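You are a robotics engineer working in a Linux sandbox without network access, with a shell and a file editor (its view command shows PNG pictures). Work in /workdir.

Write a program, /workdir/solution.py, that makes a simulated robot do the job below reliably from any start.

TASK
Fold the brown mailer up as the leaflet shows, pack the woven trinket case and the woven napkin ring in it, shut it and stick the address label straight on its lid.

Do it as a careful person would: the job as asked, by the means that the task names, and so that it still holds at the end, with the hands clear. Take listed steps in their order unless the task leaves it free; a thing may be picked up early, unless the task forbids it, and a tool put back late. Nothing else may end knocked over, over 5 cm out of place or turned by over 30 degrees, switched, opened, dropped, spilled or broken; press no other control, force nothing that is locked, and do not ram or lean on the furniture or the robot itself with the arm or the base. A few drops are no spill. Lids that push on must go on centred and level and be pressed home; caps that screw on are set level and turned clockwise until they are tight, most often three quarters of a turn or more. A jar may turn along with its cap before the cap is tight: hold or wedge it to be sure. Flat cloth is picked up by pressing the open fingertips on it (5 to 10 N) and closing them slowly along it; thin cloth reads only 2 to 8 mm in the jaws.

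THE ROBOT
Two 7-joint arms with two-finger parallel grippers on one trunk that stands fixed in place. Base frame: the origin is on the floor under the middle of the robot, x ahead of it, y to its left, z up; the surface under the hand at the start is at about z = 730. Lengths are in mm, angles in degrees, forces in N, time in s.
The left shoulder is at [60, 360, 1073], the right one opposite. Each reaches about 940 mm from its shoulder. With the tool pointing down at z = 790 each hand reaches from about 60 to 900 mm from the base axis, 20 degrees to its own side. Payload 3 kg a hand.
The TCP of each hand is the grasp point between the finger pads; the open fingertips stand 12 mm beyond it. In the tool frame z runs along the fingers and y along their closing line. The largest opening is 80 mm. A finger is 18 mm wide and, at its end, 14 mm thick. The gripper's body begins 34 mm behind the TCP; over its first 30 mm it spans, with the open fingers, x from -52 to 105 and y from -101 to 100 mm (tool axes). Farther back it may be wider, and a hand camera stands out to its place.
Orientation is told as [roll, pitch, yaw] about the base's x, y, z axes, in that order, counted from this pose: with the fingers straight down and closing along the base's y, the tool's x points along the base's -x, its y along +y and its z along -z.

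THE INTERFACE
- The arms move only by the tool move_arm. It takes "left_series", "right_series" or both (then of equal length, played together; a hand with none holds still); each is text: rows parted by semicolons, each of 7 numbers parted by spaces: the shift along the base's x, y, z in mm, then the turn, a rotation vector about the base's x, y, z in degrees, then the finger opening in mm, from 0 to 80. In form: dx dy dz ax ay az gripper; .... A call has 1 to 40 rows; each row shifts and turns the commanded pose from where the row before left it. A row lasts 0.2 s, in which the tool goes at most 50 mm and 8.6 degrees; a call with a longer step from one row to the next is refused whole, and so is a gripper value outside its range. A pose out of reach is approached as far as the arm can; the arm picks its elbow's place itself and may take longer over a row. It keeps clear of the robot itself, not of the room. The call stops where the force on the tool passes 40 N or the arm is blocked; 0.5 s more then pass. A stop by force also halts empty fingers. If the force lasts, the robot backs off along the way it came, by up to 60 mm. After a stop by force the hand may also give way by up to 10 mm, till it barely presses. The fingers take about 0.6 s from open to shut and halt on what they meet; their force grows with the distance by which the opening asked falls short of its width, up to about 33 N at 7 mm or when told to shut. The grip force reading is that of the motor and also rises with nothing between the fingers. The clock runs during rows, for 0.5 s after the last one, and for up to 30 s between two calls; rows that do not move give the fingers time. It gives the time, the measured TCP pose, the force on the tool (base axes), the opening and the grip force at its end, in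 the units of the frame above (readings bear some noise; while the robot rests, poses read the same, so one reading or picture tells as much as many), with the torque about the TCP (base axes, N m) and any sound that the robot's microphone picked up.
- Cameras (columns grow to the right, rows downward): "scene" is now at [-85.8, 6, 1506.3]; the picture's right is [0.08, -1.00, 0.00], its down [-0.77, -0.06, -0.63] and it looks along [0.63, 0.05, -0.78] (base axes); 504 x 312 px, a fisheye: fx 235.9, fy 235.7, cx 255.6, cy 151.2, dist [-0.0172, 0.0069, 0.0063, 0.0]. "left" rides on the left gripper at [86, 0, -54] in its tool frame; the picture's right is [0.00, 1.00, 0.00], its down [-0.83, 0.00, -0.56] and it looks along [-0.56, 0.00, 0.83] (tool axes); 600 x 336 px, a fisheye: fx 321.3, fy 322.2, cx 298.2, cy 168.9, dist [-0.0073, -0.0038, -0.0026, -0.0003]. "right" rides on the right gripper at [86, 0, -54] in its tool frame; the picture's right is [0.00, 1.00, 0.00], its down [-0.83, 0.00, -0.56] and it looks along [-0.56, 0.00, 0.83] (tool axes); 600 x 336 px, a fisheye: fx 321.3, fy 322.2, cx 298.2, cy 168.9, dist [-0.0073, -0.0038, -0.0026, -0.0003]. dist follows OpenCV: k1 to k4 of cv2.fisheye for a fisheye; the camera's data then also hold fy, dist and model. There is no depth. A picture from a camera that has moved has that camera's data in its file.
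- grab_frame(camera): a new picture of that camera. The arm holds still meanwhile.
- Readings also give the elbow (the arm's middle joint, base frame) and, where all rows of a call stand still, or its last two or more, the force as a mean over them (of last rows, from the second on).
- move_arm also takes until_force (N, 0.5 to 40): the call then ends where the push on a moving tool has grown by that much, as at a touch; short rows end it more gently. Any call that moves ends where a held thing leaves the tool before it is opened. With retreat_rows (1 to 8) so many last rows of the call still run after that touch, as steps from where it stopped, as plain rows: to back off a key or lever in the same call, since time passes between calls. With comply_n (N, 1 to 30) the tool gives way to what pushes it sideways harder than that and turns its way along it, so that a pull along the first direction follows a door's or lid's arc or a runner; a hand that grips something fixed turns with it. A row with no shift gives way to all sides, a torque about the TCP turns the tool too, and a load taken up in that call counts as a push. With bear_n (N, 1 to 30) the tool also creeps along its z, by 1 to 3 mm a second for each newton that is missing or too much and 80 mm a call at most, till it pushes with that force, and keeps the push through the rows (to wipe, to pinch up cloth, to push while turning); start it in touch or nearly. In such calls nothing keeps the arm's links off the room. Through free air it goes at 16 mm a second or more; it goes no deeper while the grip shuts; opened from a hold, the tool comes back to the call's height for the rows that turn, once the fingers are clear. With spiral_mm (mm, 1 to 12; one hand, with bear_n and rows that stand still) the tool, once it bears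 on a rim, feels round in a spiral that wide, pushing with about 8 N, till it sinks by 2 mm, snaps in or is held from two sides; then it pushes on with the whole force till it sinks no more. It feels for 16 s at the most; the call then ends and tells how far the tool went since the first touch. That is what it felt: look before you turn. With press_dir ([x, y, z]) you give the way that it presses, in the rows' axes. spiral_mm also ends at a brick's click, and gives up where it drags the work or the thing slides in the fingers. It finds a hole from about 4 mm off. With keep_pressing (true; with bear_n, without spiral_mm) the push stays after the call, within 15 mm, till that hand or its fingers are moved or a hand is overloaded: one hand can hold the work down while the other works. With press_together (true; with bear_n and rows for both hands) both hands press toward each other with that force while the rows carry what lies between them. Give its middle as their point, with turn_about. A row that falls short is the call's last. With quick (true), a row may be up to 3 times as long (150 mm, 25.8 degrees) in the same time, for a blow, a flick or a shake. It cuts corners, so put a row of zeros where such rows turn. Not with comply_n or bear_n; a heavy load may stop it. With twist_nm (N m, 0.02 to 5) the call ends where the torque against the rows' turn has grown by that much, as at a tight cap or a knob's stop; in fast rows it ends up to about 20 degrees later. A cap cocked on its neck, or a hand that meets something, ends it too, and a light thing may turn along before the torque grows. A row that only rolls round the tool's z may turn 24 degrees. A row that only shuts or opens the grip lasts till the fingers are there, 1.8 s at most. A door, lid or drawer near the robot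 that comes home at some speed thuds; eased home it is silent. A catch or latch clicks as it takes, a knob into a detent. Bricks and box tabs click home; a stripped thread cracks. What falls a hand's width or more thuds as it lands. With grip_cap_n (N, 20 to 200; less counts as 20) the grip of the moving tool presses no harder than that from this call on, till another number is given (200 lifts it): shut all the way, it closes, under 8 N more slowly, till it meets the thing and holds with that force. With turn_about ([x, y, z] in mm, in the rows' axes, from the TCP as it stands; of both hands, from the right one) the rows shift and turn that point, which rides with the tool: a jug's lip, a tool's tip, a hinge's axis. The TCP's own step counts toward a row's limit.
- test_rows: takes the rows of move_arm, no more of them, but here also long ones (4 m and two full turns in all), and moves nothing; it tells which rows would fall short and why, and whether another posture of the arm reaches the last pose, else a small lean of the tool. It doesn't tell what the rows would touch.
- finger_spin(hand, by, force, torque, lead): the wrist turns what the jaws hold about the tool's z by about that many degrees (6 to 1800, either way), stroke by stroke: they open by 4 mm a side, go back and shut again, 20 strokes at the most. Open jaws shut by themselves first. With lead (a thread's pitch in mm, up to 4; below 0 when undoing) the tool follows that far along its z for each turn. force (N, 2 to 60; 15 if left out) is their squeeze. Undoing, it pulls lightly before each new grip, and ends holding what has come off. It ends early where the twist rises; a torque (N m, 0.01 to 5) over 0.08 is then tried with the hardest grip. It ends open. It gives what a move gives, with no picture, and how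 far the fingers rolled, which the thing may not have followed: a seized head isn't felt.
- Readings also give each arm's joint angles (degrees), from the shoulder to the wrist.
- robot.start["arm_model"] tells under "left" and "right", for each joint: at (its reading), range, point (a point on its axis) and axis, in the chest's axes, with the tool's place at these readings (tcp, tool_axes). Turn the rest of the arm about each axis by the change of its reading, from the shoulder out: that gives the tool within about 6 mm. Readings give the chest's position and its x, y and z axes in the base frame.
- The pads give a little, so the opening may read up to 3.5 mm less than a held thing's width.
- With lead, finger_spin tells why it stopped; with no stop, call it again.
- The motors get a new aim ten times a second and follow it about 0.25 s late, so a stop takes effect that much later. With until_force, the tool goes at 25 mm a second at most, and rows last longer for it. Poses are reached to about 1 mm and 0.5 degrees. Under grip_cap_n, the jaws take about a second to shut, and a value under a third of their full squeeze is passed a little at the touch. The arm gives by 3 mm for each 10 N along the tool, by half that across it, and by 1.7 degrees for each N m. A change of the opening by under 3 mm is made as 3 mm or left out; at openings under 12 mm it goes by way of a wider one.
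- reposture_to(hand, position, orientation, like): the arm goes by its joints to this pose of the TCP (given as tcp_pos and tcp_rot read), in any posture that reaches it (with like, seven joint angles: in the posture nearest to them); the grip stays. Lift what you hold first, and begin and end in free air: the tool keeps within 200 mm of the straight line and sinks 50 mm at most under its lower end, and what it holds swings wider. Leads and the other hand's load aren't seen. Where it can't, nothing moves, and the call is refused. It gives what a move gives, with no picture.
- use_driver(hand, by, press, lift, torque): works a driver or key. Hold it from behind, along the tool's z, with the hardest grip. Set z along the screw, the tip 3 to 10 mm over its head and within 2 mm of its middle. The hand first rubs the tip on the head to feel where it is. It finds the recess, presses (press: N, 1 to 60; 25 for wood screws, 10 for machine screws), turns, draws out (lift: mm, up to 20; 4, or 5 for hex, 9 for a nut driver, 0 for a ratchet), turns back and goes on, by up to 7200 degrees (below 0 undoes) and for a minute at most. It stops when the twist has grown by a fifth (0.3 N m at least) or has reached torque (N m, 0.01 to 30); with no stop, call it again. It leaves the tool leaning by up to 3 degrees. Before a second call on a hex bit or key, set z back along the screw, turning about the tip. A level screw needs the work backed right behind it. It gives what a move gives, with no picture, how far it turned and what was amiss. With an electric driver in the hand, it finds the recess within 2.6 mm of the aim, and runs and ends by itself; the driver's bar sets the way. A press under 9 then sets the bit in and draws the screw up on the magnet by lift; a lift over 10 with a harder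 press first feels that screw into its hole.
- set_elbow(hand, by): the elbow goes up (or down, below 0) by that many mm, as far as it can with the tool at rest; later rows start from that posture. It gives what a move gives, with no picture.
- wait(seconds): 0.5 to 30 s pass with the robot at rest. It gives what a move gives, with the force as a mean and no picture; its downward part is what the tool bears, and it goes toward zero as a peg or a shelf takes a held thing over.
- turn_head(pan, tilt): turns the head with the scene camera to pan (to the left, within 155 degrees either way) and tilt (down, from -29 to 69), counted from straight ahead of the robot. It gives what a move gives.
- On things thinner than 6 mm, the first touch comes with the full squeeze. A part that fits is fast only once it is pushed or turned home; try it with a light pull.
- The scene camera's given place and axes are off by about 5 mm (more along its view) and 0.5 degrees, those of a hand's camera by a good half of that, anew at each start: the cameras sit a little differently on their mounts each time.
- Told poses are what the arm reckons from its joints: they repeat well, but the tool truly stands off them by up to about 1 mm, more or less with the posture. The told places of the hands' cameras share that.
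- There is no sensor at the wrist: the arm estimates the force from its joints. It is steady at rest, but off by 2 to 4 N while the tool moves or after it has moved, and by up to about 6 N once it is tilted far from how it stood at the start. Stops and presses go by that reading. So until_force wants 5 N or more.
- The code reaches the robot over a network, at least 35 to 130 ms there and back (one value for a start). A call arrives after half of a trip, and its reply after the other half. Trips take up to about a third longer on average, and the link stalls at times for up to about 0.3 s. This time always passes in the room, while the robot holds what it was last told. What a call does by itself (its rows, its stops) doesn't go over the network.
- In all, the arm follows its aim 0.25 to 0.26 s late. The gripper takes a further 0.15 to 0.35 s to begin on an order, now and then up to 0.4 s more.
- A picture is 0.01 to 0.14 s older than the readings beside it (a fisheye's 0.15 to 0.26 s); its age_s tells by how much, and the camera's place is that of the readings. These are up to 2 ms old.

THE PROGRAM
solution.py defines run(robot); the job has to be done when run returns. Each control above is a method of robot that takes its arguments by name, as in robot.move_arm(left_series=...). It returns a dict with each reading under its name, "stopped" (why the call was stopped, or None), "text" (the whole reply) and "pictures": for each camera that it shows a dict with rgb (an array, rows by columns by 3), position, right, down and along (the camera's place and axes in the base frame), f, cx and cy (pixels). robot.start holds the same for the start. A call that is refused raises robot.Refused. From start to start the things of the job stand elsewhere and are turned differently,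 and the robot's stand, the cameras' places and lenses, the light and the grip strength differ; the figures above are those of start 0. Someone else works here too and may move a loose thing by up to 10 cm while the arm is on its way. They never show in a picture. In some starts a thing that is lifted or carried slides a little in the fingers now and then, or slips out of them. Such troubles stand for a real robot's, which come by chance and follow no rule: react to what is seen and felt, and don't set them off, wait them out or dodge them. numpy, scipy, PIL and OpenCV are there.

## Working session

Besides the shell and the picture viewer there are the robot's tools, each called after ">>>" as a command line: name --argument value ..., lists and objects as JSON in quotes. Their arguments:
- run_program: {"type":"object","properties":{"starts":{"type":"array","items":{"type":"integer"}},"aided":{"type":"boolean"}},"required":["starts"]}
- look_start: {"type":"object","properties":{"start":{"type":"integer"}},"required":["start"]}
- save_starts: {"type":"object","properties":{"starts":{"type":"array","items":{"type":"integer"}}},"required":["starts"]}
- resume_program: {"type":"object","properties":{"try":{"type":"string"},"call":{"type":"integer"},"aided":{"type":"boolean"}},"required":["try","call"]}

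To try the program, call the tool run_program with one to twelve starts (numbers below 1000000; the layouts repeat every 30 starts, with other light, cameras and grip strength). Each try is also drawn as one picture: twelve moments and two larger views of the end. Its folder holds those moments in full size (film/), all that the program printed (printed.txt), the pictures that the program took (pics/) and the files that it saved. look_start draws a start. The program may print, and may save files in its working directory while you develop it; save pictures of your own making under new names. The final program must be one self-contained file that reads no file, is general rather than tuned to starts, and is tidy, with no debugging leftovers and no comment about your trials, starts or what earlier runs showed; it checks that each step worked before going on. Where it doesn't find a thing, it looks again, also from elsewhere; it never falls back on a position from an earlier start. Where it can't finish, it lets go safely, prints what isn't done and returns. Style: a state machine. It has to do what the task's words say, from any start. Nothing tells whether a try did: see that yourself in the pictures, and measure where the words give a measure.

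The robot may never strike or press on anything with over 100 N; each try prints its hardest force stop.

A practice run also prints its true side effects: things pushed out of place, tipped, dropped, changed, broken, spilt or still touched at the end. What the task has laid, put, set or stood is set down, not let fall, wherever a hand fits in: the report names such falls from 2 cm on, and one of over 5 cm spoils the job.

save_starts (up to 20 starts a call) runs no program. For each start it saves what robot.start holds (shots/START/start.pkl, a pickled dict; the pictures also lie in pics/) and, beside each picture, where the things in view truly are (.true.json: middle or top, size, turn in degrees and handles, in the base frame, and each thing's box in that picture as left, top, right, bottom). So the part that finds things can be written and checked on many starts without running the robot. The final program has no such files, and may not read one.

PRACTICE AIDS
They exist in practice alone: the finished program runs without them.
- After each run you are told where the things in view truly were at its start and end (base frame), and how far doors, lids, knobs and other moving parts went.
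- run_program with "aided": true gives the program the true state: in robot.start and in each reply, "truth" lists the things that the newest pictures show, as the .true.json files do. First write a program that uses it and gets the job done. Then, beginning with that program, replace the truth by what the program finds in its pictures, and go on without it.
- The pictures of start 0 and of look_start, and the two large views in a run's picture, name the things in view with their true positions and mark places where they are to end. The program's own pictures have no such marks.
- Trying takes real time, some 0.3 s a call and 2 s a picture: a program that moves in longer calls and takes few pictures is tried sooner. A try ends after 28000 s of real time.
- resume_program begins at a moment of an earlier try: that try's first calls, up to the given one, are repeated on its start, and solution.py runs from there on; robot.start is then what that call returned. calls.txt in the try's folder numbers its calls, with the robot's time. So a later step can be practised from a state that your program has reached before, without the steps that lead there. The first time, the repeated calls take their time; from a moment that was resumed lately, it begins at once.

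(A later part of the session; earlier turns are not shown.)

>>> run_program --starts '[13,21,18,1,24,26]' --aided true

```text
start 13: the program ran to its end; ended at 400 s after 263 calls; force stops 0; side effects: none; picture: runs/067_start13/film.png
truly, at the start (base frame, mm): brown mailer middle [552.0, 26.0, 731.0], turned 3.0 degrees; woven trinket case middle [578.0, 342.0, 741.0], turned -22.0 degrees; brown mailer inside top [552.0, 30.0, 733.0], turned 3.0 degrees; woven napkin ring middle [394.0, 310.0, 740.0], turned -106.0 degrees; address label middle [665.0, -166.0, 805.0], turned -93.0 degrees; brown mailer tuck flap middle [538.0, 259.0, 731.0], turned to -0.0 degrees (shut 90.0, open 0.0); brown mailer lid middle [542.0, 184.0, 731.0], turned to -0.0 degrees (shut 90.0, open 0.0); brown mailer left lid wing middle [440.0, 178.0, 731.0], turned to 0.0 degrees (shut 90.0, open 0.0); brown mailer right lid wing middle [645.0, 191.0, 731.0], turned to 0.0 degrees (shut 90.0, open 0.0); brown mailer front wall middle [557.0, -54.0, 731.0], turned to 0.0 degrees (shut 90.0, open 0.0); brown mailer back wall middle [547.0, 106.0, 731.0], turned to -0.0 degrees (shut 90.0, open 0.0); label feeder middle [708.0, -168.0, 767.0], turned -93.0 degrees; brown mailer left front ear middle [444.0, -59.0, 731.0], turned to -0.0 degrees (shut 90.0, open 0.0); brown mailer right front ear middle [669.0, -46.0, 731.0], turned to -0.0 degrees (shut 90.0, open 0.0); brown mailer left back ear middle [435.0, 97.0, 731.0], turned to 0.0 degrees (shut 90.0, open 0.0); brown mailer right back ear middle [659.0, 111.0, 731.0], turned to 0.0 degrees (shut 90.0, open 0.0)
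truly, at the end (base frame, mm): brown mailer middle [545.0, 74.0, 732.0], turned -54.0 degrees; woven trinket case middle [588.0, 380.0, 741.0], turned -20.0 degrees; brown mailer inside top [548.0, 76.0, 733.0], turned -54.0 degrees; woven napkin ring middle [411.0, 419.0, 740.0], turned -103.0 degrees; address label middle [665.0, -166.0, 805.0], turned -93.0 degrees; brown mailer left lid wing middle [614.0, 250.0, 732.0], turned to 0.0 degrees (shut 90.0, open 0.0); brown mailer left back ear middle [543.0, 211.0, 732.0], turned to 0.1 degrees (shut 90.0, open 0.0); brown mailer left inner wall middle [437.0, 224.0, 732.0], turned to 0.2 degrees (shut 90.0, open 0.0); brown mailer left wall top middle [455.0, 199.0, 732.0], turned to 0.1 degrees (shut 90.0, open 0.0); brown mailer left outer wall middle [474.0, 173.0, 732.0], turned to 0.1 degrees (shut 90.0, open 0.0); label feeder middle [708.0, -168.0, 767.0], turned -93.0 degrees; brown mailer lid middle [674.0, 166.0, 732.0], turned to -0.0 degrees (shut 90.0, open 0.0); brown mailer tuck flap middle [734.0, 210.0, 732.0], turned to -0.1 degrees (shut 90.0, open 0.0); brown mailer back wall middle [610.0, 120.0, 732.0], turned to 0.1 degrees (shut 90.0, open 0.0); brown mailer left front ear middle [416.0, 119.0, 732.0], turned to 0.2 degrees (shut 90.0, open 0.0)
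truly, parts that move: brown mailer tuck flap turns from 90 (shut) to 0 (open) degrees: -0 at the start, -0.1 to 0.1 on the way, -0.1 at the end; brown mailer lid turns from 90 (shut) to 0 (open) degrees: -0 at the start, -0 to 0.4 on the way, -0 at the end; brown mailer left lid wing turns from 90 (shut) to 0 (open) degrees: 0 at the start, 0 to 0 on the way, 0 at the end; brown mailer right lid wing turns from 90 (shut) to 0 (open) degrees: 0 at the start, 0 to 1.3 on the way, 1.3 at the end; brown mailer front wall turns from 90 (shut) to 0 (open) degrees: 0 at the start, -0.1 to 0.4 on the way, -0.1 at the end; brown mailer back wall turns from 90 (shut) to 0 (open) degrees: -0 at the start, -0.1 to 0.1 on the way, 0.1 at the end; brown mailer left front ear turns from 90 (shut) to 0 (open) degrees: -0 at the start, -0 to 0.4 on the way, 0.2 at the end; brown mailer right front ear turns from 90 (shut) to 0 (open) degrees: -0 at the start, -0 to 0.6 on the way, 0.6 at the end

start 21: the program ran to its end; ended at 261 s after 165 calls; force stops 0; side effects: order box front is still touched; picture: runs/067_start21/film.png
truly, at the start (base frame, mm): brown mailer middle [545.0, -71.0, 731.0], turned 62.0 degrees; woven trinket case middle [464.0, 148.0, 741.0], turned -40.0 degrees; brown mailer inside top [541.0, -69.0, 733.0], turned 62.0 degrees; woven napkin ring middle [624.0, 256.0, 740.0], turned -25.0 degrees; address label middle [499.0, -373.0, 805.0], turned -90.0 degrees; label feeder middle [542.0, -373.0, 767.0], turned -90.0 degrees; brown mailer left inner wall middle [458.0, -234.0, 731.0], turned to -0.0 degrees (shut 90.0, open 0.0); brown mailer left front ear middle [561.0, -207.0, 731.0], turned to -0.0 degrees (shut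 90.0, open 0.0); brown mailer left wall top middle [472.0, -206.0, 731.0], turned to -0.0 degrees (shut 90.0, open 0.0); brown mailer right inner wall middle [632.0, 93.0, 731.0], turned to 0.0 degrees (shut 90.0, open 0.0); brown mailer left outer wall middle [487.0, -178.0, 731.0], turned to -0.0 degrees (shut 90.0, open 0.0); brown mailer right wall top middle [617.0, 65.0, 731.0], turned to 0.0 degrees (shut 90.0, open 0.0); brown mailer right back ear middle [528.0, 66.0, 731.0], turned to 0.0 degrees (shut 90.0, open 0.0); brown mailer left back ear middle [422.0, -133.0, 731.0], turned to 0.0 degrees (shut 90.0, open 0.0); brown mailer right outer wall middle [602.0, 37.0, 731.0], turned to -0.0 degrees (shut 90.0, open 0.0); brown mailer right lid wing middle [453.0, 95.0, 731.0], turned to -0.0 degrees (shut 90.0, open 0.0)
truly, at the end (base frame, mm): brown mailer middle [499.0, 103.0, 731.0], turned -90.0 degrees; woven trinket case middle [408.0, 380.0, 741.0], turned -40.0 degrees; brown mailer inside top [503.0, 103.0, 733.0], turned -90.0 degrees; address label middle [499.0, -373.0, 805.0], turned -90.0 degrees; brown mailer left front ear middle [446.0, 216.0, 758.0], turned to 0.0 degrees (shut 90.0, open 0.0); brown mailer front wall middle [445.0, 104.0, 760.0], turned to 85.4 degrees (shut 90.0, open 0.0); brown mailer left outer wall middle [499.0, 225.0, 732.0], turned to 0.6 degrees (shut 90.0, open 0.0); brown mailer left wall top middle [500.0, 257.0, 732.0], turned to 0.0 degrees (shut 90.0, open 0.0); brown mailer left back ear middle [560.0, 216.0, 757.0], turned to 0.3 degrees (shut 90.0, open 0.0); brown mailer left inner wall middle [500.0, 288.0, 733.0], turned to 0.1 degrees (shut 90.0, open 0.0); brown mailer back wall middle [560.0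, 103.0, 759.0], turned to 70.8 degrees (shut 90.0, open 0.0); brown mailer left lid wing middle [586.0, 206.0, 833.0], turned to 0.2 degrees (shut 90.0, open 0.0); brown mailer lid middle [586.0, 103.0, 833.0], turned to 0.2 degrees (shut 90.0, open 0.0); brown mailer right front ear middle [445.0, -9.0, 758.0], turned to 0.0 degrees (shut 90.0, open 0.0); brown mailer right outer wall middle [498.0, -19.0, 732.0], turned to 0.0 degrees (shut 90.0, open 0.0); label feeder middle [542.0, -373.0, 767.0], turned -90.0 degrees
truly, parts that move: brown mailer left inner wall turns from 90 (shut) to 0 (open) degrees: -0 at the start, -0 to 0.1 on the way, 0.1 at the end; brown mailer left front ear turns from 90 (shut) to 0 (open) degrees: -0 at the start, -0 to -0 on the way, 0 at the end; brown mailer left wall top turns from 90 (shut) to 0 (open) degrees: -0 at the start, -0.1 to -0 on the way, 0 at the end; brown mailer right inner wall turns from 90 (shut) to 0 (open) degrees: 0 at the start, 0 to 0 on the way, -0 at the end; brown mailer left outer wall turns from 90 (shut) to 0 (open) degrees: -0 at the start, -2.5 to 0.8 on the way, 0.6 at the end; brown mailer right wall top turns from 90 (shut) to 0 (open) degrees: 0 at the start, 0 to 0.5 on the way, 0.5 at the end; brown mailer right back ear turns from 90 (shut) to 0 (open) degrees: 0 at the start, 0 to 0.5 on the way, 0.5 at the end; brown mailer left back ear turns from 90 (shut) to 0 (open) degrees: 0 at the start, -1.4 to 0.3 on the way, 0.3 at the end

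start 18: the program ran to its end; ended at 365 s after 241 calls; force stops 1, the hardest at 40 N; side effects: none; picture: runs/067_start18/film.png
truly, at the start (base frame, mm): brown mailer middle [432.0, -3.0, 731.0], turned 26.0 degrees; woven trinket case middle [529.0, 282.0, 741.0], turned 152.0 degrees; brown mailer inside top [430.0, 0.0, 733.0], turned 26.0 degrees; woven napkin ring middle [748.0, 223.0, 740.0], turned 14.0 degrees; address label middle [561.0, -226.0, 805.0], turned -121.0 degrees; label feeder middle [598.0, -248.0, 767.0], turned -121.0 degrees; brown mailer front wall middle [467.0, -75.0, 731.0], turned to 0.0 degrees (shut 90.0, open 0.0); brown mailer right front ear middle [568.0, -24.0, 731.0], turned to -0.0 degrees (shut 90.0, open 0.0); brown mailer left front ear middle [366.0, -124.0, 731.0], turned to -0.0 degrees (shut 90.0, open 0.0); brown mailer right lid wing middle [453.0, 185.0, 731.0], turned to 0.0 degrees (shut 90.0, open 0.0); brown mailer right outer wall middle [541.0, 51.0, 731.0], turned to -0.0 degrees (shut 90.0, open 0.0); brown mailer right back ear middle [498.0, 117.0, 731.0], turned to 0.0 degrees (shut 90.0, open 0.0); brown mailer left outer wall middle [323.0, -57.0, 731.0], turned to -0.0 degrees (shut 90.0, open 0.0); brown mailer right wall top middle [570.0, 65.0, 731.0], turned to -0.0 degrees (shut 90.0, open 0.0); brown mailer right inner wall middle [598.0, 79.0, 731.0], turned to -0.0 degrees (shut 90.0, open 0.0); leaflet middle [848.0, -43.0, 863.0], turned -92.0 degrees
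truly, at the end (base frame, mm): brown mailer middle [421.0, 19.0, 732.0], turned -42.0 degrees; woven trinket case middle [641.0, 480.0, 741.0], turned 152.0 degrees; brown mailer inside top [424.0, 22.0, 733.0], turned -42.0 degrees; woven napkin ring middle [748.0, 223.0, 740.0], turned 14.0 degrees; address label middle [561.0, -226.0, 805.0], turned -121.0 degrees; label feeder middle [598.0, -248.0, 767.0], turned -121.0 degrees; brown mailer left lid wing middle [453.0, 206.0, 732.0], turned to 0.0 degrees (shut 90.0, open 0.0); brown mailer tuck flap middle [579.0, 192.0, 732.0], turned to 0.0 degrees (shut 90.0, open 0.0); brown mailer lid middle [528.0, 136.0, 731.0], turned to 0.0 degrees (shut 90.0, open 0.0); brown mailer left back ear middle [391.0, 153.0, 732.0], turned to -0.0 degrees (shut 90.0, open 0.0); brown mailer right front ear middle [451.0, -114.0, 732.0], turned to -0.0 degrees (shut 90.0, open 0.0); brown mailer right inner wall middle [558.0, -105.0, 732.0], turned to 0.0 degrees (shut 90.0, open 0.0)
truly, parts that move: brown mailer front wall turns from 90 (shut) to 0 (open) degrees: 0 at the start, -0.1 to 0.1 on the way, -0.1 at the end; brown mailer right front ear turns from 90 (shut) to 0 (open) degrees: -0 at the start, -0 to -0 on the way, -0 at the end; brown mailer left front ear turns from 90 (shut) to 0 (open) degrees: -0 at the start, -0 to -0 on the way, 0 at the end; brown mailer right lid wing turns from 90 (shut) to 0 (open) degrees: 0 at the start, 0 to 0 on the way, 0 at the end; brown mailer right outer wall turns from 90 (shut) to 0 (open) degrees: -0 at the start, -0 to -0 on the way, 0 at the end; brown mailer right back ear turns from 90 (shut) to 0 (open) degrees: 0 at the start, 0 to 0.5 on the way, 0.5 at the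 end; brown mailer left outer wall turns from 90 (shut) to 0 (open) degrees: -0 at the start, -0 to -0 on the way, 0 at the end; brown mailer right wall top turns from 90 (shut) to 0 (open) degrees: -0 at the start, -0 to -0 on the way, 0 at the end

start 1: the program ran to its end; ended at 183 s after 115 calls; force stops 0; side effects: order box front is still touched; picture: runs/067_start1/film.png
truly, at the start (base frame, mm): brown mailer middle [610.0, 26.0, 731.0], turned 87.0 degrees; woven trinket case middle [454.0, 262.0, 741.0], turned -156.0 degrees; brown mailer inside top [606.0, 26.0, 733.0], turned 87.0 degrees; woven napkin ring middle [611.0, 315.0, 740.0], turned -141.0 degrees; address label middle [531.0, -378.0, 805.0], turned -63.0 degrees; brown mailer right inner wall middle [620.0, 211.0, 731.0], turned to -0.0 degrees (shut 90.0, open 0.0); brown mailer right wall top middle [618.0, 180.0, 731.0], turned to -0.0 degrees (shut 90.0, open 0.0); brown mailer right outer wall middle [616.0, 148.0, 731.0], turned to -0.0 degrees (shut 90.0, open 0.0); brown mailer right back ear middle [537.0, 143.0, 731.0], turned to 0.0 degrees (shut 90.0, open 0.0); brown mailer right front ear middle [694.0, 134.0, 731.0], turned to -0.0 degrees (shut 90.0, open 0.0); brown mailer right lid wing middle [456.0, 137.0, 731.0], turned to 0.0 degrees (shut 90.0, open 0.0); brown mailer left inner wall middle [599.0, -158.0, 731.0], turned to -0.0 degrees (shut 90.0, open 0.0); brown mailer left back ear middle [525.0, -82.0, 731.0], turned to 0.0 degrees (shut 90.0, open 0.0); brown mailer left wall top middle [601.0, -128.0, 731.0], turned to -0.0 degrees (shut 90.0, open 0.0); brown mailer left outer wall middle [603.0, -96.0, 731.0], turned to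 -0.0 degrees (shut 90.0, open 0.0); brown mailer back wall middle [529.0, 30.0, 731.0], turned to -0.0 degrees (shut 90.0, open 0.0)
truly, at the end (base frame, mm): brown mailer middle [444.0, 61.0, 732.0], turned -90.0 degrees; brown mailer inside top [448.0, 61.0, 733.0], turned -90.0 degrees; address label middle [531.0, -378.0, 805.0], turned -63.0 degrees; brown mailer left front ear middle [390.0, 174.0, 758.0], turned to 0.2 degrees (shut 90.0, open 0.0); brown mailer front wall middle [390.0, 61.0, 760.0], turned to 85.4 degrees (shut 90.0, open 0.0); brown mailer left outer wall middle [444.0, 183.0, 732.0], turned to 0.6 degrees (shut 90.0, open 0.0); brown mailer left wall top middle [444.0, 215.0, 732.0], turned to 0.0 degrees (shut 90.0, open 0.0); brown mailer left back ear middle [504.0, 174.0, 757.0], turned to 0.4 degrees (shut 90.0, open 0.0); brown mailer back wall middle [504.0, 62.0, 759.0], turned to 71.2 degrees (shut 90.0, open 0.0); brown mailer left inner wall middle [444.0, 246.0, 732.0], turned to 0.0 degrees (shut 90.0, open 0.0); brown mailer left lid wing middle [529.0, 164.0, 833.0], turned to 0.4 degrees (shut 90.0, open 0.0); brown mailer lid middle [530.0, 62.0, 833.0], turned to 0.2 degrees (shut 90.0, open 0.0); brown mailer right front ear middle [390.0, -51.0, 759.0], turned to 0.3 degrees (shut 90.0, open 0.0); brown mailer right outer wall middle [444.0, -61.0, 732.0], turned to 0.1 degrees (shut 90.0, open 0.0); brown mailer right back ear middle [504.0, -51.0, 757.0], turned to -0.0 degrees (shut 90.0, open 0.0); brown mailer tuck flap middle [553.0, 62.0, 904.0], turned to 0.0 degrees (shut 90.0, open 0.0)
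truly, parts that move: brown mailer right inner wall turns from 90 (shut) to 0 (open) degrees: -0 at the start, -0 to -0 on the way, 0 at the end; brown mailer right wall top turns from 90 (shut) to 0 (open) degrees: -0 at the start, -0 to 0.1 on the way, 0.1 at the end; brown mailer right outer wall turns from 90 (shut) to 0 (open) degrees: -0 at the start, -0 to 0.4 on the way, 0.1 at the end; brown mailer right back ear turns from 90 (shut) to 0 (open) degrees: 0 at the start, 0 to 0.2 on the way, -0 at the end; brown mailer right front ear turns from 90 (shut) to 0 (open) degrees: -0 at the start, -0 to 0.3 on the way, 0.3 at the end; brown mailer right lid wing turns from 90 (shut) to 0 (open) degrees: 0 at the start, 0 to 0.6 on the way, 0.6 at the end; brown mailer left inner wall turns from 90 (shut) to 0 (open) degrees: -0 at the start, -0 to -0 on the way, 0 at the end; brown mailer left back ear turns from 90 (shut) to 0 (open) degrees: 0 at the start, -1.5 to 1.4 on the way, 0.4 at the end

start 24: the program ran to its end; ended at 158 s after 106 calls; force stops 0; side effects: order box front is still touched; picture: runs/067_start24/film.png
truly, at the start (base frame, mm): brown mailer middle [601.0, -61.0, 731.0], turned -72.0 degrees; woven trinket case middle [659.0, 304.0, 741.0], turned 60.0 degrees; brown mailer inside top [605.0, -60.0, 733.0], turned -72.0 degrees; woven napkin ring middle [707.0, 210.0, 740.0], turned 35.0 degrees; address label middle [755.0, -342.0, 805.0], turned -61.0 degrees; brown mailer right front ear middle [562.0, -193.0, 731.0], turned to -0.0 degrees (shut 90.0, open 0.0); brown mailer front wall middle [526.0, -86.0, 731.0], turned to 0.0 degrees (shut 90.0, open 0.0); brown mailer left inner wall middle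 [543.0, 114.0, 731.0], turned to -0.0 degrees (shut 90.0, open 0.0); brown mailer right outer wall middle [640.0, -177.0, 731.0], turned to -0.0 degrees (shut 90.0, open 0.0); brown mailer right wall top middle [650.0, -207.0, 731.0], turned to -0.0 degrees (shut 90.0, open 0.0); brown mailer right inner wall middle [660.0, -237.0, 731.0], turned to -0.0 degrees (shut 90.0, open 0.0); brown mailer left wall top middle [553.0, 85.0, 731.0], turned to -0.0 degrees (shut 90.0, open 0.0); brown mailer left back ear middle [640.0, 70.0, 731.0], turned to 0.0 degrees (shut 90.0, open 0.0); brown mailer left lid wing middle [720.0, 86.0, 731.0], turned to 0.0 degrees (shut 90.0, open 0.0); brown mailer left outer wall middle [563.0, 55.0, 731.0], turned to -0.0 degrees (shut 90.0, open 0.0); brown mailer right back ear middle [711.0, -143.0, 731.0], turned to 0.0 degrees (shut 90.0, open 0.0)
truly, at the end (base frame, mm): brown mailer middle [491.0, 42.0, 760.0], turned -90.0 degrees; woven trinket case middle [717.0, 321.0, 741.0], turned 60.0 degrees; brown mailer inside top [487.0, 42.0, 761.0], turned -90.0 degrees; address label middle [755.0, -342.0, 805.0], turned -61.0 degrees; brown mailer left front ear middle [535.0, 155.0, 762.0], turned to 1.4 degrees (shut 90.0, open 0.0); brown mailer left lid wing middle [516.0, 145.0, 731.0], turned to 0.2 degrees (shut 90.0, open 0.0); brown mailer left outer wall middle [491.0, 164.0, 761.0], turned to -1.8 degrees (shut 90.0, open 0.0); brown mailer front wall middle [535.0, 42.0, 763.0], turned to -122.1 degrees (shut 90.0, open 0.0); brown mailer lid middle [516.0, 42.0, 732.0], turned to 69.9 degrees (shut 90.0, open 0.0); brown mailer left back ear middle [452.0, 154.0, 758.0], turned to -8.0 degrees (shut 90.0, open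 0.0); brown mailer left wall top middle [492.0, 196.0, 761.0], turned to -0.0 degrees (shut 90.0, open 0.0); brown mailer tuck flap middle [591.0, 42.0, 732.0], turned to 0.1 degrees (shut 90.0, open 0.0); brown mailer back wall middle [456.0, 42.0, 758.0], turned to 139.3 degrees (shut 90.0, open 0.0); brown mailer left inner wall middle [492.0, 227.0, 762.0], turned to -0.0 degrees (shut 90.0, open 0.0); brown mailer right lid wing middle [517.0, -61.0, 732.0], turned to -0.5 degrees (shut 90.0, open 0.0); brown mailer right front ear middle [535.0, -70.0, 762.0], turned to 0.1 degrees (shut 90.0, open 0.0)
truly, parts that move: brown mailer right front ear turns from 90 (shut) to 0 (open) degrees: -0 at the start, -0 to 0.1 on the way, 0.1 at the end; brown mailer front wall turns from 90 (shut) to 0 (open) degrees: 0 at the start, -122.1 to 11.1 on the way, -122.1 at the end; brown mailer left inner wall turns from 90 (shut) to 0 (open) degrees: -0 at the start, -0 to -0 on the way, -0 at the end; brown mailer right outer wall turns from 90 (shut) to 0 (open) degrees: -0 at the start, -0 to 0.3 on the way, 0.3 at the end; brown mailer right wall top turns from 90 (shut) to 0 (open) degrees: -0 at the start, -0 to 0.1 on the way, 0 at the end; brown mailer right inner wall turns from 90 (shut) to 0 (open) degrees: -0 at the start, -0 to -0 on the way, 0 at the end; brown mailer left wall top turns from 90 (shut) to 0 (open) degrees: -0 at the start, -0 to -0 on the way, -0 at the end; brown mailer left back ear turns from 90 (shut) to 0 (open) degrees: 0 at the start, -8.3 to 0.9 on the way, -8 at the end

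start 26: the program ran to its end; ended at 123 s after 78 calls; force stops 0; side effects: order box front is still touched; picture: runs/067_start26/film.png
truly, at the start (base frame, mm): brown mailer middle [478.0, -143.0, 731.0], turned -76.0 degrees; woven trinket case middle [703.0, 146.0, 741.0], turned 69.0 degrees; brown mailer inside top [482.0, -142.0, 733.0], turned -76.0 degrees; woven napkin ring middle [410.0, 136.0, 740.0], turned 62.0 degrees; address label middle [521.0, -448.0, 805.0], turned -103.0 degrees; brown mailer right inner wall middle [521.0, -322.0, 731.0], turned to -0.0 degrees (shut 90.0, open 0.0); brown mailer right wall top middle [514.0, -292.0, 731.0], turned to -0.0 degrees (shut 90.0, open 0.0); brown mailer right front ear middle [428.0, -270.0, 731.0], turned to -0.0 degrees (shut 90.0, open 0.0); brown mailer right outer wall middle [506.0, -261.0, 731.0], turned to -0.0 degrees (shut 90.0, open 0.0); label feeder middle [563.0, -458.0, 767.0], turned -103.0 degrees; brown mailer left inner wall middle [434.0, 37.0, 731.0], turned to -0.0 degrees (shut 90.0, open 0.0); brown mailer left wall top middle [442.0, 7.0, 731.0], turned to -0.0 degrees (shut 90.0, open 0.0); brown mailer right back ear middle [580.0, -233.0, 731.0], turned to 0.0 degrees (shut 90.0, open 0.0); brown mailer left back ear middle [528.0, -15.0, 731.0], turned to 0.0 degrees (shut 90.0, open 0.0); brown mailer left outer wall middle [449.0, -24.0, 731.0], turned to -0.0 degrees (shut 90.0, open 0.0); brown mailer front wall middle [400.0, -161.0, 731.0], turned to 0.0 degrees (shut 90.0, open 0.0)
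truly, at the end (base frame, mm): brown mailer middle [503.0, 31.0, 732.0], turned -90.0 degrees; brown mailer inside top [507.0, 31.0, 733.0], turned -90.0 degrees; woven napkin ring middle [413.0, 298.0, 740.0], turned 71.0 degrees; address label middle [521.0, -448.0, 805.0], turned -103.0 degrees; brown mailer left front ear middle [449.0, 143.0, 758.0], turned to 0.0 degrees (shut 90.0, open 0.0); brown mailer front wall middle [449.0, 31.0, 760.0], turned to 85.5 degrees (shut 90.0, open 0.0); brown mailer left outer wall middle [503.0, 153.0, 732.0], turned to 0.6 degrees (shut 90.0, open 0.0); brown mailer left wall top middle [503.0, 184.0, 732.0], turned to 0.0 degrees (shut 90.0, open 0.0); brown mailer left back ear middle [563.0, 143.0, 757.0], turned to 0.4 degrees (shut 90.0, open 0.0); brown mailer back wall middle [564.0, 31.0, 759.0], turned to 70.8 degrees (shut 90.0, open 0.0); brown mailer left inner wall middle [503.0, 215.0, 732.0], turned to -0.0 degrees (shut 90.0, open 0.0); brown mailer left lid wing middle [590.0, 133.0, 833.0], turned to 0.2 degrees (shut 90.0, open 0.0); brown mailer lid middle [590.0, 31.0, 833.0], turned to 0.3 degrees (shut 90.0, open 0.0); brown mailer right front ear middle [449.0, -82.0, 759.0], turned to 0.0 degrees (shut 90.0, open 0.0); brown mailer right outer wall middle [503.0, -91.0, 732.0], turned to 0.0 degrees (shut 90.0, open 0.0); brown mailer right back ear middle [564.0, -82.0, 757.0], turned to -0.0 degrees (shut 90.0, open 0.0)
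truly, parts that move: brown mailer right inner wall turns from 90 (shut) to 0 (open) degrees: -0 at the start, -0 to -0 on the way, -0 at the end; brown mailer right wall top turns from 90 (shut) to 0 (open) degrees: -0 at the start, -0 to 0.1 on the way, 0.1 at the end; brown mailer right front ear turns from 90 (shut) to 0 (open) degrees: -0 at the start, -0 to -0 on the way, 0 at the end; brown mailer right outer wall turns from 90 (shut) to 0 (open) degrees: -0 at the start, -0 to -0 on the way, 0 at the end; brown mailer left inner wall turns from 90 (shut) to 0 (open) degrees: -0 at the start, -0 to -0 on the way, -0 at the end; brown mailer left wall top turns from 90 (shut) to 0 (open) degrees: -0 at the start, -0 to -0 on the way, 0 at the end; brown mailer right back ear turns from 90 (shut) to 0 (open) degrees: 0 at the start, 0 to 0.2 on the way, -0 at the end; brown mailer left back ear turns from 90 (shut) to 0 (open) degrees: 0 at the start, -1.2 to 0.4 on the way, 0.4 at the end
```

```bash
cd /workdir/runs; for r in 067_*; do echo "## $r"; sed 's/ J\[\[.*//' $r/log.txt | sed -n '/^== bring_to_brink/,$p' | grep -E "!!|^[a-zA-Z]|test|fit .* q0\.[0-6]|^== [fr]" | grep -v "!! touch" | cut -c1-260; done
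```

```text
## 067_start1
   fit 46 BLANK ['left', 'right'] q0.67 [515.6  -5.8  43.1] moved [ 0.2  0.3 -0.5] err [-0.1 -1.  -0.9]
   fit 80 BLANK ['left', 'right'] q0.64 [458.6  28.5 -90. ] moved [ 1.5  1.1 -0. ] err [-0.5  1.6 -1. ]
   fit 84 BLANK ['left', 'right'] q0.64 [457.8  28.1 -89.8] moved [ 0.4 -0.8  0.2] err [-0.1  0.8 -0.8]
   fit 91 BLANK ['left', 'right'] q0.65 [417.2  29.6 -90.6] moved [ 0.4  2.7 -0.6] err [ 0.4  0.2 -0.6]
== raise_walls call 91 t138 cpu8 [  4   4  18 144  -3  32 -66] [  6   8  22 139  -5  33 -58]
   fit 98 BLANK ['left', 'right'] q0.57 [418.6  28.2 -90.2] moved [1.4 1.4 0.4] err [ 1.8  1.6 -0.2]
END t182 label[531,-378,805,-63,0] mailer[444,62,732,-90,0] back=71 front=85 feeder[569,-359,767,-63,0] leaflet[888,15,863,-95,0] ring[611,315,740,-141,0] case[548,401,741,-156,0]
## 067_start13
   fit 59 BLANK ['left', 'right'] q0.57 [513.   25.8 -25.7] moved [-1.5  0.  -0.5] err [-1.3  0.3 -0.7]
   fit 66 BLANK ['left', 'right'] q0.11 [508.   26.2 -39.9] moved [ 4.5 12.1  1.4] err [ -3.5 -14.3 -10.9]
   fit 66 BLANK ['left', 'right'] q0.09 [504.2  83.2 -41.8] moved [6.2 3.5 2.6] err [-34.4  33.7 -12.8]
== find_blank call 66 t92 cpu6 [ 11  -8  39 158  11  30 -50] [ 27  42   9  84 -31  67 -55]
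   fit 77 BLANK ['left', 'right'] q0.63 [517.2  37.8 -29.7] moved [-8.1 -6.8 -0.3] err [-1.1  0.3 -0.7]
   fit 84 BLANK ['left', 'right'] q0.08 [509.9  37.9 -42.9] moved [-1.9  8.   2.7] err [ -2.7 -17.6  -8.9]
   fit 84 BLANK ['left', 'right'] q0.04 [506.9  97.9 -49.2] moved [4.6 1.  0.4] err [-38.8  30.5 -15.2]
== find_blank call 84 t119 cpu8 [ 20  -8  26 159   8  29 -52] [ 20  40  18  89 -41  62 -63]
   fit 107 BLANK ['left', 'right'] q0.68 [521.3  51.5 -34.5] moved [-8.4 -7.3 -0.2] err [-0.9  0.  -0.5]
   fit 114 BLANK ['left', 'right'] q0.05 [511.6  34.  -50.4] moved [ 7.2 -1.1 -0.2] err [  3.9 -29.9 -12.4]
   fit 114 BLANK ['left', 'right'] q0.43 [526.7  62.6 -38.9] moved [ 27.3 -21.5  13.3] err [-1.9  1.9 -0.9]
== find_blank call 114 t164 cpu10 [ 28 -10  14 161   5  28 -53] [ 23  38  14  90 -38  60 -64]
   fit 125 BLANK ['left', 'right'] q0.65 [526.5  60.8 -38.1] moved [-8.1 -7.6 -0.4] err [-0.9  0.4 -0.1]
   fit 132 BLANK ['left', 'right'] q0.07 [518.6  52.6 -48.5] moved [-0.9  3.3  1.3] err [ -2.3 -18.1  -8.5]
   fit 132 BLANK ['left', 'right'] q0.57 [531.6  66.5 -40.3] moved [ 25.7 -23.3  13.4] err [-1.3  0.9 -0.3]
== find_blank call 132 t190 cpu12 [ 24  -9  16 161   5  29 -55] [ 19  42  19  86 -42  63 -63]
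   fit 142 BLANK ['left', 'right'] q0.67 [531.1  65.7 -40. ] moved [-7.9 -7.9 -0.3] err [-1.1 -0.1 -0. ]
   fit 149 BLANK ['left', 'right'] q0.09 [524.   60.3 -52.7] moved [-3.   7.  -1.3] err [ -2.6 -13.8 -11.7]
   fit 149 BLANK ['left', 'right'] q0.69 [534.4  69.7 -41.8] moved [ 0.6 -6.4  1.5] err [-1.   0.1 -0.8]
== find_blank call 149 t216 cpu14 [ 22  -9  16 160   5  28 -56] [ 22  42  16  86 -39  62 -65]
   fit 173 BLANK ['left', 'right'] q0.08 [523.1  60.5 -51.4] moved [-2.3  4.8  2.2] err [ -2.4 -17.9  -8.4]
   fit 173 BLANK ['left', 'right'] q0.20 [537.2  84.9 -48.4] moved [ 27.2 -13.    9.3] err [-8.6  9.5 -5.4]
== find_blank call 173 t249 cpu16 [ 22 -10  15 161   6  28 -57] [ 24  40  13  87 -38  61 -65]
   fit 197 BLANK ['left', 'right'] q0.69 [536.2  72.5 -43.2] moved [-6.9 -8.3 -0.2] err [-1.  -0.2 -0.2]
   fit 204 BLANK ['left', 'right'] q0.07 [513.7  55.  -56.4] moved [-1.9  0.3  2.2] err [ -1.  -18.   -7.4]
   fit 204 BLANK ['left', 'right'] q0.05 [542.1 107.  -61.3] moved [ 15.8 -11.    4.3] err [-21.7  37.6 -12.3]
== find_blank call 204 t295 cpu18 [ 22 -10  14 162   5  28 -58] [ 18  38  19  93 -41  60 -63]
bring_to_brink: a finger met something
== find_blank call 219 t322 cpu20 [ -5  -8  22 143   4  44 -45] [ 11  10  24 123 -35  55 -63]
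   fit 229 BLANK ['left', 'right'] q0.67 [533.5  66.4 -51. ] moved [-5.7 -8.9 -0.3] err [-0.7 -0.1  0. ]
bring_to_brink: a finger met something
== find_blank call 234 t349 cpu22 [ -3  -6  19 142   3  44 -46] [ 21  11  14 121 -33  55 -65]
   fit 243 BLANK ['left', 'right'] q0.66 [537.4  69.1 -52.3] moved [-5.3 -9.1 -0.4] err [ 0.2  0.4 -0.3]
bring_to_brink: a finger met something
== find_blank call 248 t373 cpu24 [  2  -5  14 141   2  44 -46] [   2    6   26  133  -40   30 -104]
   fit 257 BLANK ['left', 'right'] q0.62 [541.   71.8 -53.6] moved [-5.1 -9.6 -0.3] err [ 0.2 -0.1 -0.6]
bring_to_brink: a finger met something
Not done: folding the mailer up, packing, shutting the lid, sticking the label on
END t400 label[665,-166,805,-93,0] mailer[545,74,732,-54,0] feeder[708,-168,767,-93,0] leaflet[880,167,863,-85,0] ring[411,419,740,-103,0] case[588,380,741,-20,0]
## 067_start18
   fit 34 BLANK ['left', 'right'] q0.65 [432.3  -2.7  26.4] moved [ 2.9 -2.1  0.3] err [0.4 0.1 0.4]
36 t55 bring_to_ l[-139.7,546.0,0.2] g10.1 F[-2,0,2] r[145.1,318.8,1.2] g0.0 F[1,-1,2] |  !! stopped in row 4 (left hand): the force on the tool passed its limit at 40 N (the readings are from after the stop); the commanded pose is now the measured one 
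bring_to_brink: stopped in row 4 (left hand): the force on the tool passed its limit at 40 N (the readings are from after the stop); the commanded pose is now the measured one
== find_blank call 39 t62 cpu4 [ 12   5  13 128  -2  47 -49] [ 30 -30  11 164   8  46 -71]
   fit 51 BLANK ['left', 'right'] q0.64 [432.   -2.8  26.5] moved [-10.2   9.    0. ] err [0.  0.2 0.5]
   fit 63 BLANK ['left', 'right'] q0.69 [433.8  41.   -8.9] moved [-2.3  0.1  0.2] err [-1.3  0.8  0.1]
   fit 70 BLANK ['left', 'right'] q0.68 [431.4  34.4 -21.3] moved [6.  4.6 8. ] err [-2.   0.7 -0.3]
   fit 83 BLANK ['left', 'right'] q0.60 [420.6  20.8 -42.5] moved [10.6  0.8 11.1] err [-1.4  1.1 -0.5]
== find_blank call 83 t131 cpu8 [  -1  -14   30  164   15   29 -119] [ 41  -1 -10 151 -53  26 -72]
   fit 94 BLANK ['left', 'right'] q0.69 [420.7  19.5 -42.2] moved [-13.4  -8.   -0. ] err [-0.6  0.2 -0.2]
== find_blank call 94 t150 cpu10 [ 46 -13  12 164   6  28 -38] [ 27  36  10  93 -27  69 -40]
== find_blank call 106 t169 cpu12 [ 46 -13  11 164   5  28 -38] [ 27  35  10  93 -27  69 -40]
   fit 118 BLANK ['left', 'right'] q0.67 [420.9  19.5 -42.2] moved [-13.3  -7.8  -0.1] err [-0.4  0.3 -0.2]
== find_blank call 118 t188 cpu13 [ 46 -13  11 164   5  28 -38] [ 27  35  10  93 -27  69 -40]
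   fit 130 BLANK ['left', 'right'] q0.67 [420.8  19.3 -42.3] moved [-13.2  -8.1  -0.1] err [-0.4  0.1 -0.3]
== find_blank call 130 t208 cpu15 [ 46 -13  11 165   5  28 -38] [ 27  35  10  93 -27  69 -40]
== find_blank call 142 t227 cpu17 [ 46 -13  12 165   6  28 -38] [ 27  35  10  93 -27  69 -40]
== find_blank call 154 t246 cpu19 [ 46 -13  11 164   5  28 -38] [ 27  35  10  94 -27  69 -40]
   fit 166 BLANK ['left', 'right'] q0.69 [420.9  19.5 -42.2] moved [-13.2  -7.8  -0.1] err [-0.4  0.3 -0.2]
== find_blank call 166 t266 cpu20 [ 45 -13  12 164   5  28 -38] [ 27  35  10  93 -27  69 -40]
   fit 178 BLANK ['left', 'right'] q0.68 [420.8  19.4 -42.2] moved [-13.4  -8.   -0. ] err [-0.5  0.2 -0.2]
== find_blank call 178 t285 cpu22 [ 46 -13  11 164   5  28 -37] [ 27  36  10  93 -27  69 -40]
   fit 190 BLANK ['left', 'right'] q0.67 [420.9  19.5 -42.2] moved [-13.2  -7.8  -0.1] err [-0.4  0.3 -0.2]
== find_blank call 190 t304 cpu24 [ 46 -13  11 164   6  28 -38] [ 28  36  10  93 -27  69 -40]
== find_blank call 202 t324 cpu26 [ 45 -13  12 164   5  28 -38] [ 27  36  10  93 -27  69 -40]
bring_to_brink: it makes no headway
== find_blank call 212 t338 cpu26 [ -18  -10    8  138    2   52 -101] [ -15  -10    5  138    1   52 -100]
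bring_to_brink: it makes no headway
== find_blank call 220 t346 cpu27 [ -18  -10    8  138    2   52 -101] [ -15  -10    5  138    1   52 -101]
make_room: it makes no headway
make_room: it makes no headway
make_room: it makes no headway
make_room: it makes no headway
Not done: folding the mailer up, packing, shutting the lid, sticking the label on
END t365 label[561,-226,805,-121,0] mailer[421,19,732,-42,0] feeder[598,-248,767,-121,0] leaflet[848,-43,863,-92,0] ring[748,223,740,14,0] case[641,480,741,152,0]
## 067_start21
   fit 54 BLANK ['left', 'right'] q0.68 [519.5 -80.   47.7] moved [ 0.  -7.7  2.3] err [ 0.3 -0.3 -0.3]
bring_to_brink: a finger met something
== find_blank call 64 t102 cpu5 [20 29 13 94 -8 58 -9] [ 35 -27   4 164 -32  45 -73]
== raise_walls call 143 t215 cpu13 [ 16   9  15 137  -4  34 -55] [ 22   7   3 138 -29  50 -42]
   fit 148 BLANK ['left', 'right'] q0.66 [411.6 -60.1 -90.2] moved [-0.6  0.  -0.3] err [-0.9 -1.4 -0.2]
END t260 label[499,-373,805,-90,0] mailer[499,103,732,-90,0] back=71 front=85 feeder[542,-373,767,-90,0] leaflet[848,-211,863,-91,0] ring[630,379,740,-19,0] case[408,380,741,-40,0]
## 067_start24
   fit 65 BLANK ['left', 'right'] q0.68 [606.4 -59.3 -87.6] moved [-0.7  2.9  2.4] err [-0.7  0.4  0.4]
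== raise_walls call 76 t106 cpu4 [  5  30  21 107 -15  46 -56] [ 20  26   0 110 -27  56 -52]
91 test left hand would fall short: row 4, 5, 6, 7, 8, 9, 10, 11, 12, 13, 14, 15, 16, 17, 18, 19, 20, 21, 22, 23 (row 4: the arm is stretched; short by 9.0 mm and 3.0 degrees; another posture of the arm reaches the last pose)
93 test left hand would fall short: row 5, 6, 7, 8, 9, 10, 11, 12, 13, 14, 15, 16, 17, 18, 19, 20, 21, 22, 23 (row 5: the arm is stretched; short by 18.0 mm and 7.0 degrees; another posture of the arm reaches the last pose)
95 test left hand would fall short: row 6, 7, 8, 9, 10, 11, 12, 13, 14, 15, 16, 17, 18, 19, 20, 21, 22 (row 6: the arm is stretched; short by 22.0 mm and 9.0 degrees; another posture of the arm reaches the last pose)
97 test left hand would fall short: row 6, 7, 8, 9, 10, 11, 12, 13, 14, 15, 16, 17, 18, 19, 20, 21 (row 6: the arm is stretched; short by 6.0 mm and 3.0 degrees; another posture of the arm reaches the last pose)
END t158 label[755,-342,805,-61,0] mailer[491,42,760,-90,151] back=139 front=-122 LbackEar=-8 lid=70 feeder[793,-321,767,-61,0] leaflet[992,27,863,-75,0] ring[699,379,740,40,0] case[717,321,741,60,0]
## 067_start26
   fit 48 BLANK ['left', 'right'] q0.65 [ 478.5 -141.5  -76.8] moved [-2.7 -1.9 -0.7] err [-1.3  0.9 -0.8]
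   fit 55 BLANK ['left', 'right'] q0.60 [415.8 -62.1 -89.8] moved [2.1 1.3 0.2] err [-0.9  0.8  0.2]
== raise_walls call 55 t79 cpu3 [  6  11  25 136  -8  34 -53] [  10    3    8  146    0   32 -102]
   fit 61 BLANK ['left', 'right'] q0.65 [417.4 -63.7 -89.2] moved [1.6 1.6 0.6] err [0.7 2.4 0.8]
END t123 label[521,-448,805,-103,0] mailer[503,31,731,-90,0] back=71 front=86 feeder[563,-458,767,-103,0] leaflet[864,-241,863,-96,0] ring[413,298,740,71,0] case[689,299,741,70,0]
```

```bash
cd /workdir/runs; sed -n '/^== bring_to_brink/,$p' 067_start13/log.txt | head -34 | cut -c1-230; echo; sed -n '/^== bring_to_brink/,$p' 067_start18/log.txt | grep -E "holds|bring_to_ |fit" | head -40 | sed 's/ J\[\[.*//' | cut -c1-180
```

```text
== bring_to_brink call 28 t41 cpu3 [-34   0  20 163   0  16 -13] [ 32  -4   5 138   0  45  37]
   holds {-1: (array([1., 1.]), array([240.,   0.])), 1: (array([-1., -1.]), array([0., 0.]))} 4
29 t45 bring_to_ l[-119,712,150] g0.0 F[-1,0,1] r[57,393,150] g0.0 F[0,0,0] |   J[[-3,41,29,90,-23,55,3],[34,2,8,147,0,31,-48]]
30 t46 untwist l[-120,713,150] g0.0 F[0,-1,1] |   J[[12,38,10,91,-8,52,-5]]
   fit 33 BLANK ['left', 'right'] q0.74 [551.6  25.7   3.6] moved [-1.8 -1.7 -0. ] err [-0.4 -0.3  0.6]
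34 t50 bring_to_ l[-118,710,9] g0.0 F[0,0,1] r[59,392,9] g0.0 F[1,-2,0] |   J[[14,52,8,89,-10,39,-4],[37,26,4,144,-7,10,-42]]
35 t51 bring_to_ l[-117.5,710.7,2.0] g0.0 F[0,0,0] r[59.0,391.2,1.4] g0.0 F[-2,-1,-1] |   J[[14,53,8,88,-10,39,-4],[37,27,4,144,-7,9,-42]]
36 t54 bring_to_ l[-55.0,696.3,1.6] g0.0 F[-1,-1,0] r[10.5,365.8,1.4] g0.0 F[-1,0,0] | mailer[530,22,732,-11,0]  J[[19,55,8,85,-10,41,1],[44,28,4,141,-7,11,-36]]
37 t56 bring_to_ l[-62,706,150] g0.0 F[0,-1,1] r[17,356,150] g0.0 F[-2,-1,0] |   J[[17,40,10,87,-8,53,-1],[42,2,7,146,0,31,-41]]
   fit 40 BLANK ['left', 'right'] q0.77 [530.6  21.9 -11.1] moved [-2.8  1.3  1.6] err [ 0.6  0.  -0.1]
== bring_to_brink call 40 t57 cpu4 [17 40 10 87 -8 53 -1] [ 42   2   8 146   0  31 -41]
   holds {-1: (array([1., 1.]), array([225.,   0.])), 1: (array([-1., -1.]), array([0., 0.]))} 4
41 t60 bring_to_ l[-234,707,151] g0.0 F[-1,0,2] r[186,354,150] g0.0 F[0,0,0] |   J[[3,31,9,102,-7,47,-22],[32,-14,-2,167,0,28,-59]]
42 t62 bring_to_ l[-70,708,150] g0.0 F[0,0,0] r[21,353,150] g0.0 F[-1,0,-1] |   J[[14,40,12,87,-10,54,-16],[40,2,9,147,0,31,-41]]
   fit 45 BLANK ['left', 'right'] q0.86 [530.4  22.1 -11.1] moved [-0.2  0.1 -0. ] err [ 0.4  0.1 -0.1]
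46 t65 bring_to_ l[-70,707,9] g0.0 F[0,-1,1] r[21,353,9] g0.0 F[0,0,0] |   J[[16,55,10,84,-12,42,-14],[45,26,3,144,-6,10,-36]]
47 t66 bring_to_ l[-70.3,707.6,1.3] g0.0 F[0,-2,2] r[21.2,352.8,0.6] g0.0 F[0,0,-2] |   J[[16,56,10,84,-12,41,-14],[45,27,3,144,-6,9,-36]]
48 t70 bring_to_ l[-15.1,681.7,1.8] g0.0 F[-8,3,2] r[-26.0,341.3,1.3] g0.0 F[0,0,0] | mailer[512,22,732,-24,0]  J[[21,56,10,83,-13,42,-9],[50,29,3,138,-6,12,-32]]
49 t71 bring_to_ l[-15,691,150] g0.0 F[0,0,0] r[-22,330,150] g0.0 F[0,1,-2] | mailer[514,25,732,-25,0]  J[[19,42,12,84,-10,54,-11],[46,4,8,144,-1,32,-35]]
   fit 52 BLANK ['left', 'right'] q0.80 [514.3  25.2 -25.1] moved [-2.   8.4  1.7] err [ 0.2  0.3 -0.1]
== bring_to_brink call 52 t72 cpu5 [ 19  42  12  84 -10  54 -11] [ 46   5   8 144  -1  32 -35]
   holds {-1: (array([-1., -1.]), array([180.,   0.])), 1: (array([1., 1.]), array([15., 24.]))} 4
53 t76 bring_to_ l[-231,510,150] g0.0 F[0,0,1] r[191,512,152] g0.0 F[-1,-2,-1] |   J[[0,5,16,144,-2,32,-50],[29,7,-6,138,-17,38,-60]]
54 t78 bring_to_ l[-23,330,151] g0.0 F[0,0,1] r[-21,693,153] g0.0 F[0,-2,-1] |   J[[18,-1,34,151,1,30,-39],[40,53,-5,64,-19,74,-62]]
55 t80 untwist l[-24,330,150] g0.0 F[0,0,0] |   J[[18,-1,34,151,1,30,-40]]
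56 t81 untwist r[-20,695,153] g0.0 F[-1,-2,0] |   J[[31,54,10,62,-31,77,-57]]
   fit 59 BLANK ['left', 'right'] q0.57 [513.   25.8 -25.7] moved [-1.5  0.  -0.5] err [-1.3  0.3 -0.7]
60 t84 bring_to_ l[-26,330,9] g0.0 F[0,-1,2] r[-20,694,13] g0.0 F[0,-1,0] |   J[[31,26,14,146,-32,11,-15],[32,68,8,58,-32,68,-53]]
61 t86 bring_to_ l[-27.0,329.2,0.7] g0.0 F[0,-1,1] r[-19.1,694.1,5.2] g0.0 F[1,-1,0] |   J[[32,27,12,145,-33,10,-14],[32,69,7,57,-32,67,-53]]
62 t89 bring_to_ l[-70.4,332.9,1.7] g0.0 F[0,-1,1] r[32.4,655.5,6.2] g0.0 F[-2,-1,3] | mailer[516,38,732,-30,0]  J[[29,25,10,150,-36,7,-16],[29,55,7,83,-35,56,-48]]
63 t91 bring_to_ l[-70,322,149] g0.0 F[0,0,1] r[33,667,153] g0.0 F[-1,-2,-1] |   J[[11,-8,39,158,11,29,-50],[27,41,9,84,-31,67,-55]]
   fit 66 BLANK ['left', 'right'] q0.11 [508.   26.2 -39.9] moved [ 4.5 12.1  1.4] err [ -3.5 -14.3 -10.9]
   fit 66 BLANK ['left', 'right'] q0.09 [504.2  83.2 -41.8] moved [6.2 3.5 2.6] err [-34.4  33.7 -12.8]
== find_blank call 66 t92 cpu6 [ 11  -8  39 158  11  30 -50] [ 27  42   9  84 -31  67 -55]

   holds {-1: (array([1., 1.]), array([195.,   0.])), 1: (array([-1., -1.]), array([15.,  0.]))} 14
30 t49 bring_to_ l[-139,544,150] g0.0 F[-2,0,0] r[144,315,150] g0.0 F[-1,0,2] |  
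   fit 34 BLANK ['left', 'right'] q0.65 [432.3  -2.7  26.4] moved [ 2.9 -2.1  0.3] err [0.4 0.1 0.4]
35 t53 bring_to_ l[-140,545,9] g0.0 F[-2,0,0] r[145,319,9] g0.0 F[-1,-1,2] |  
36 t55 bring_to_ l[-139.7,546.0,0.2] g10.1 F[-2,0,2] r[145.1,318.8,1.2] g0.0 F[1,-1,2] |  !! stopped in row 4 (left hand): the force on the tool passed its limit at 40 N (the readi
   fit 45 BLANK ['scene'] q0.98 [445.1  -6.3  26.5] moved [-2.1  0.4 -0.5] err [10.3 -8.7  0.5]
   holds {-1: (array([1., 1.]), array([195.,   0.])), 1: (array([-1., -1.]), array([15.,  0.]))} 14
46 t75 bring_to_ l[-136,559,150] g0.0 F[-1,0,0] r[148,331,150] g0.0 F[2,-1,1] |  
   fit 51 BLANK ['left', 'right'] q0.64 [432.   -2.8  26.5] moved [-10.2   9.    0. ] err [0.  0.2 0.5]
52 t81 bring_to_ l[-140,545,8] g0.0 F[-1,1,0] r[145,318,9] g0.0 F[-1,0,0] |  
53 t82 bring_to_ l[-139.4,544.9,1.3] g0.0 F[0,1,2] r[145.2,318.0,2.0] g0.0 F[0,-1,2] |  
54 t91 bring_to_ l[-81.9,598.1,1.0] g0.0 F[-2,0,0] r[0.7,268.9,1.2] g0.0 F[-1,-2,1] | mailer[435,40,732,-9,0] 
55 t92 bring_to_ l[-90,608,150] g0.0 F[0,0,0] r[8,259,150] g0.0 F[0,-1,3] |  
   fit 58 BLANK ['left', 'right'] q0.78 [436.   40.6  -9.1] moved [1.9 0.4 0.6] err [ 0.9  0.7 -0.1]
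   holds {-1: (array([-1.,  1.]), array([165.,   0.])), 1: (array([ 1., -1.]), array([-30.,  24.]))} 5
59 t97 bring_to_ l[-251,447,150] g0.0 F[0,0,0] r[171,421,153] g0.0 F[0,0,2] |  
60 t98 bring_to_ l[-141,286,150] g0.0 F[-2,0,0] r[61,583,153] g0.0 F[0,-2,0] |  
   fit 63 BLANK ['left', 'right'] q0.69 [433.8  41.   -8.9] moved [-2.3  0.1  0.2] err [-1.3  0.8  0.1]
64 t102 bring_to_ l[-141,283,9] g0.0 F[0,-1,0] r[60,582,13] g0.0 F[-1,-1,2] |  
65 t103 bring_to_ l[-141.0,282.6,1.7] g0.0 F[-2,0,0] r[60.0,581.5,5.7] g0.0 F[0,-1,1] |  
66 t107 bring_to_ l[-167.1,321.1,1.5] g0.0 F[-1,0,0] r[95.9,526.0,6.7] g0.0 F[-1,0,4] | mailer[432,35,732,-21,0] 
67 t109 bring_to_ l[-179,318,150] g0.0 F[1,1,0] r[108,530,153] g0.0 F[-1,0,0] |  
   fit 70 BLANK ['left', 'right'] q0.68 [431.4  34.4 -21.3] moved [6.  4.6 8. ] err [-2.   0.7 -0.3]
   holds {-1: (array([-1.,  1.]), array([135.,   0.])), 1: (array([ 1., -1.]), array([60., 24.]))} 8
71 t114 bring_to_ l[-246,312,150] g0.0 F[0,0,0] r[177,540,154] g0.0 F[0,1,2] |  
72 t116 bring_to_ l[-168,305,150] g0.0 F[-2,1,0] r[98,551,154] g0.0 F[0,-1,1] |  
   fit 76 BLANK ['left', 'right'] q0.70 [432.6  33.3 -21.3] moved [ 1.6 -0.5 -0. ] err [-0.4  0.1 -0.3]
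77 t122 bring_to_ l[-167,306,9] g0.0 F[-1,-1,0] r[99,552,13] g0.0 F[-1,-1,3] |  
78 t123 bring_to_ l[-167.2,306.5,1.5] g0.0 F[-1,-1,1] r[99.3,551.7,5.8] g0.0 F[0,-2,2] |  
79 t129 bring_to_ l[-193.1,374.9,1.5] g0.0 F[-1,-2,1] r[132.3,450.5,6.4] g0.0 F[0,1,6] | mailer[422,21,732,-42,0] 
80 t130 bring_to_ l[-205,377,150] g0.0 F[-1,0,0] r[144,448,154] g0.0 F[0,-1,3] |  
   fit 83 BLANK ['left', 'right'] q0.60 [420.6  20.8 -42.5] moved [10.6  0.8 11.1] err [-1.4  1.1 -0.5]
   fit 88 BLANK ['scene'] q0.98 [436.   16.4 -42.2] moved [-4.4 -0.9 -1.2] err [12.8  8.1 -0.2]
   holds {-1: (array([-1., -1.]), array([180.,   0.])), 1: (array([1., 1.]), array([ 0., 24.]))} 12
89 t145 bring_to_ l[-68,258,151] g0.0 F[-1,1,-1] r[40,607,154] g0.0 F[-1,0,2] |  
   fit 94 BLANK ['left', 'right'] q0.69 [420.7  19.5 -42.2] moved [-13.4  -8.   -0. ] err [-0.6  0.2 -0.2]
   fit 100 BLANK ['scene'] q0.98 [435.9  16.5 -42.2] moved [-4.5 -0.9 -1.2] err [12.8  8.1 -0.2]
   holds {-1: (array([-1., -1.]), array([180.,   0.])), 1: (array([1., 1.]), array([ 0., 24.]))} 12
101 t164 bring_to_ l[-68,258,149] g0.0 F[-1,0,0] r[41,606,153] g0.0 F[0,0,2] |  
   fit 106 BLANK ['left', 'right'] q0.71 [420.7  19.4 -42.3] moved [-13.3  -8.1  -0.1] err [-0.5  0.1 -0.3]
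```

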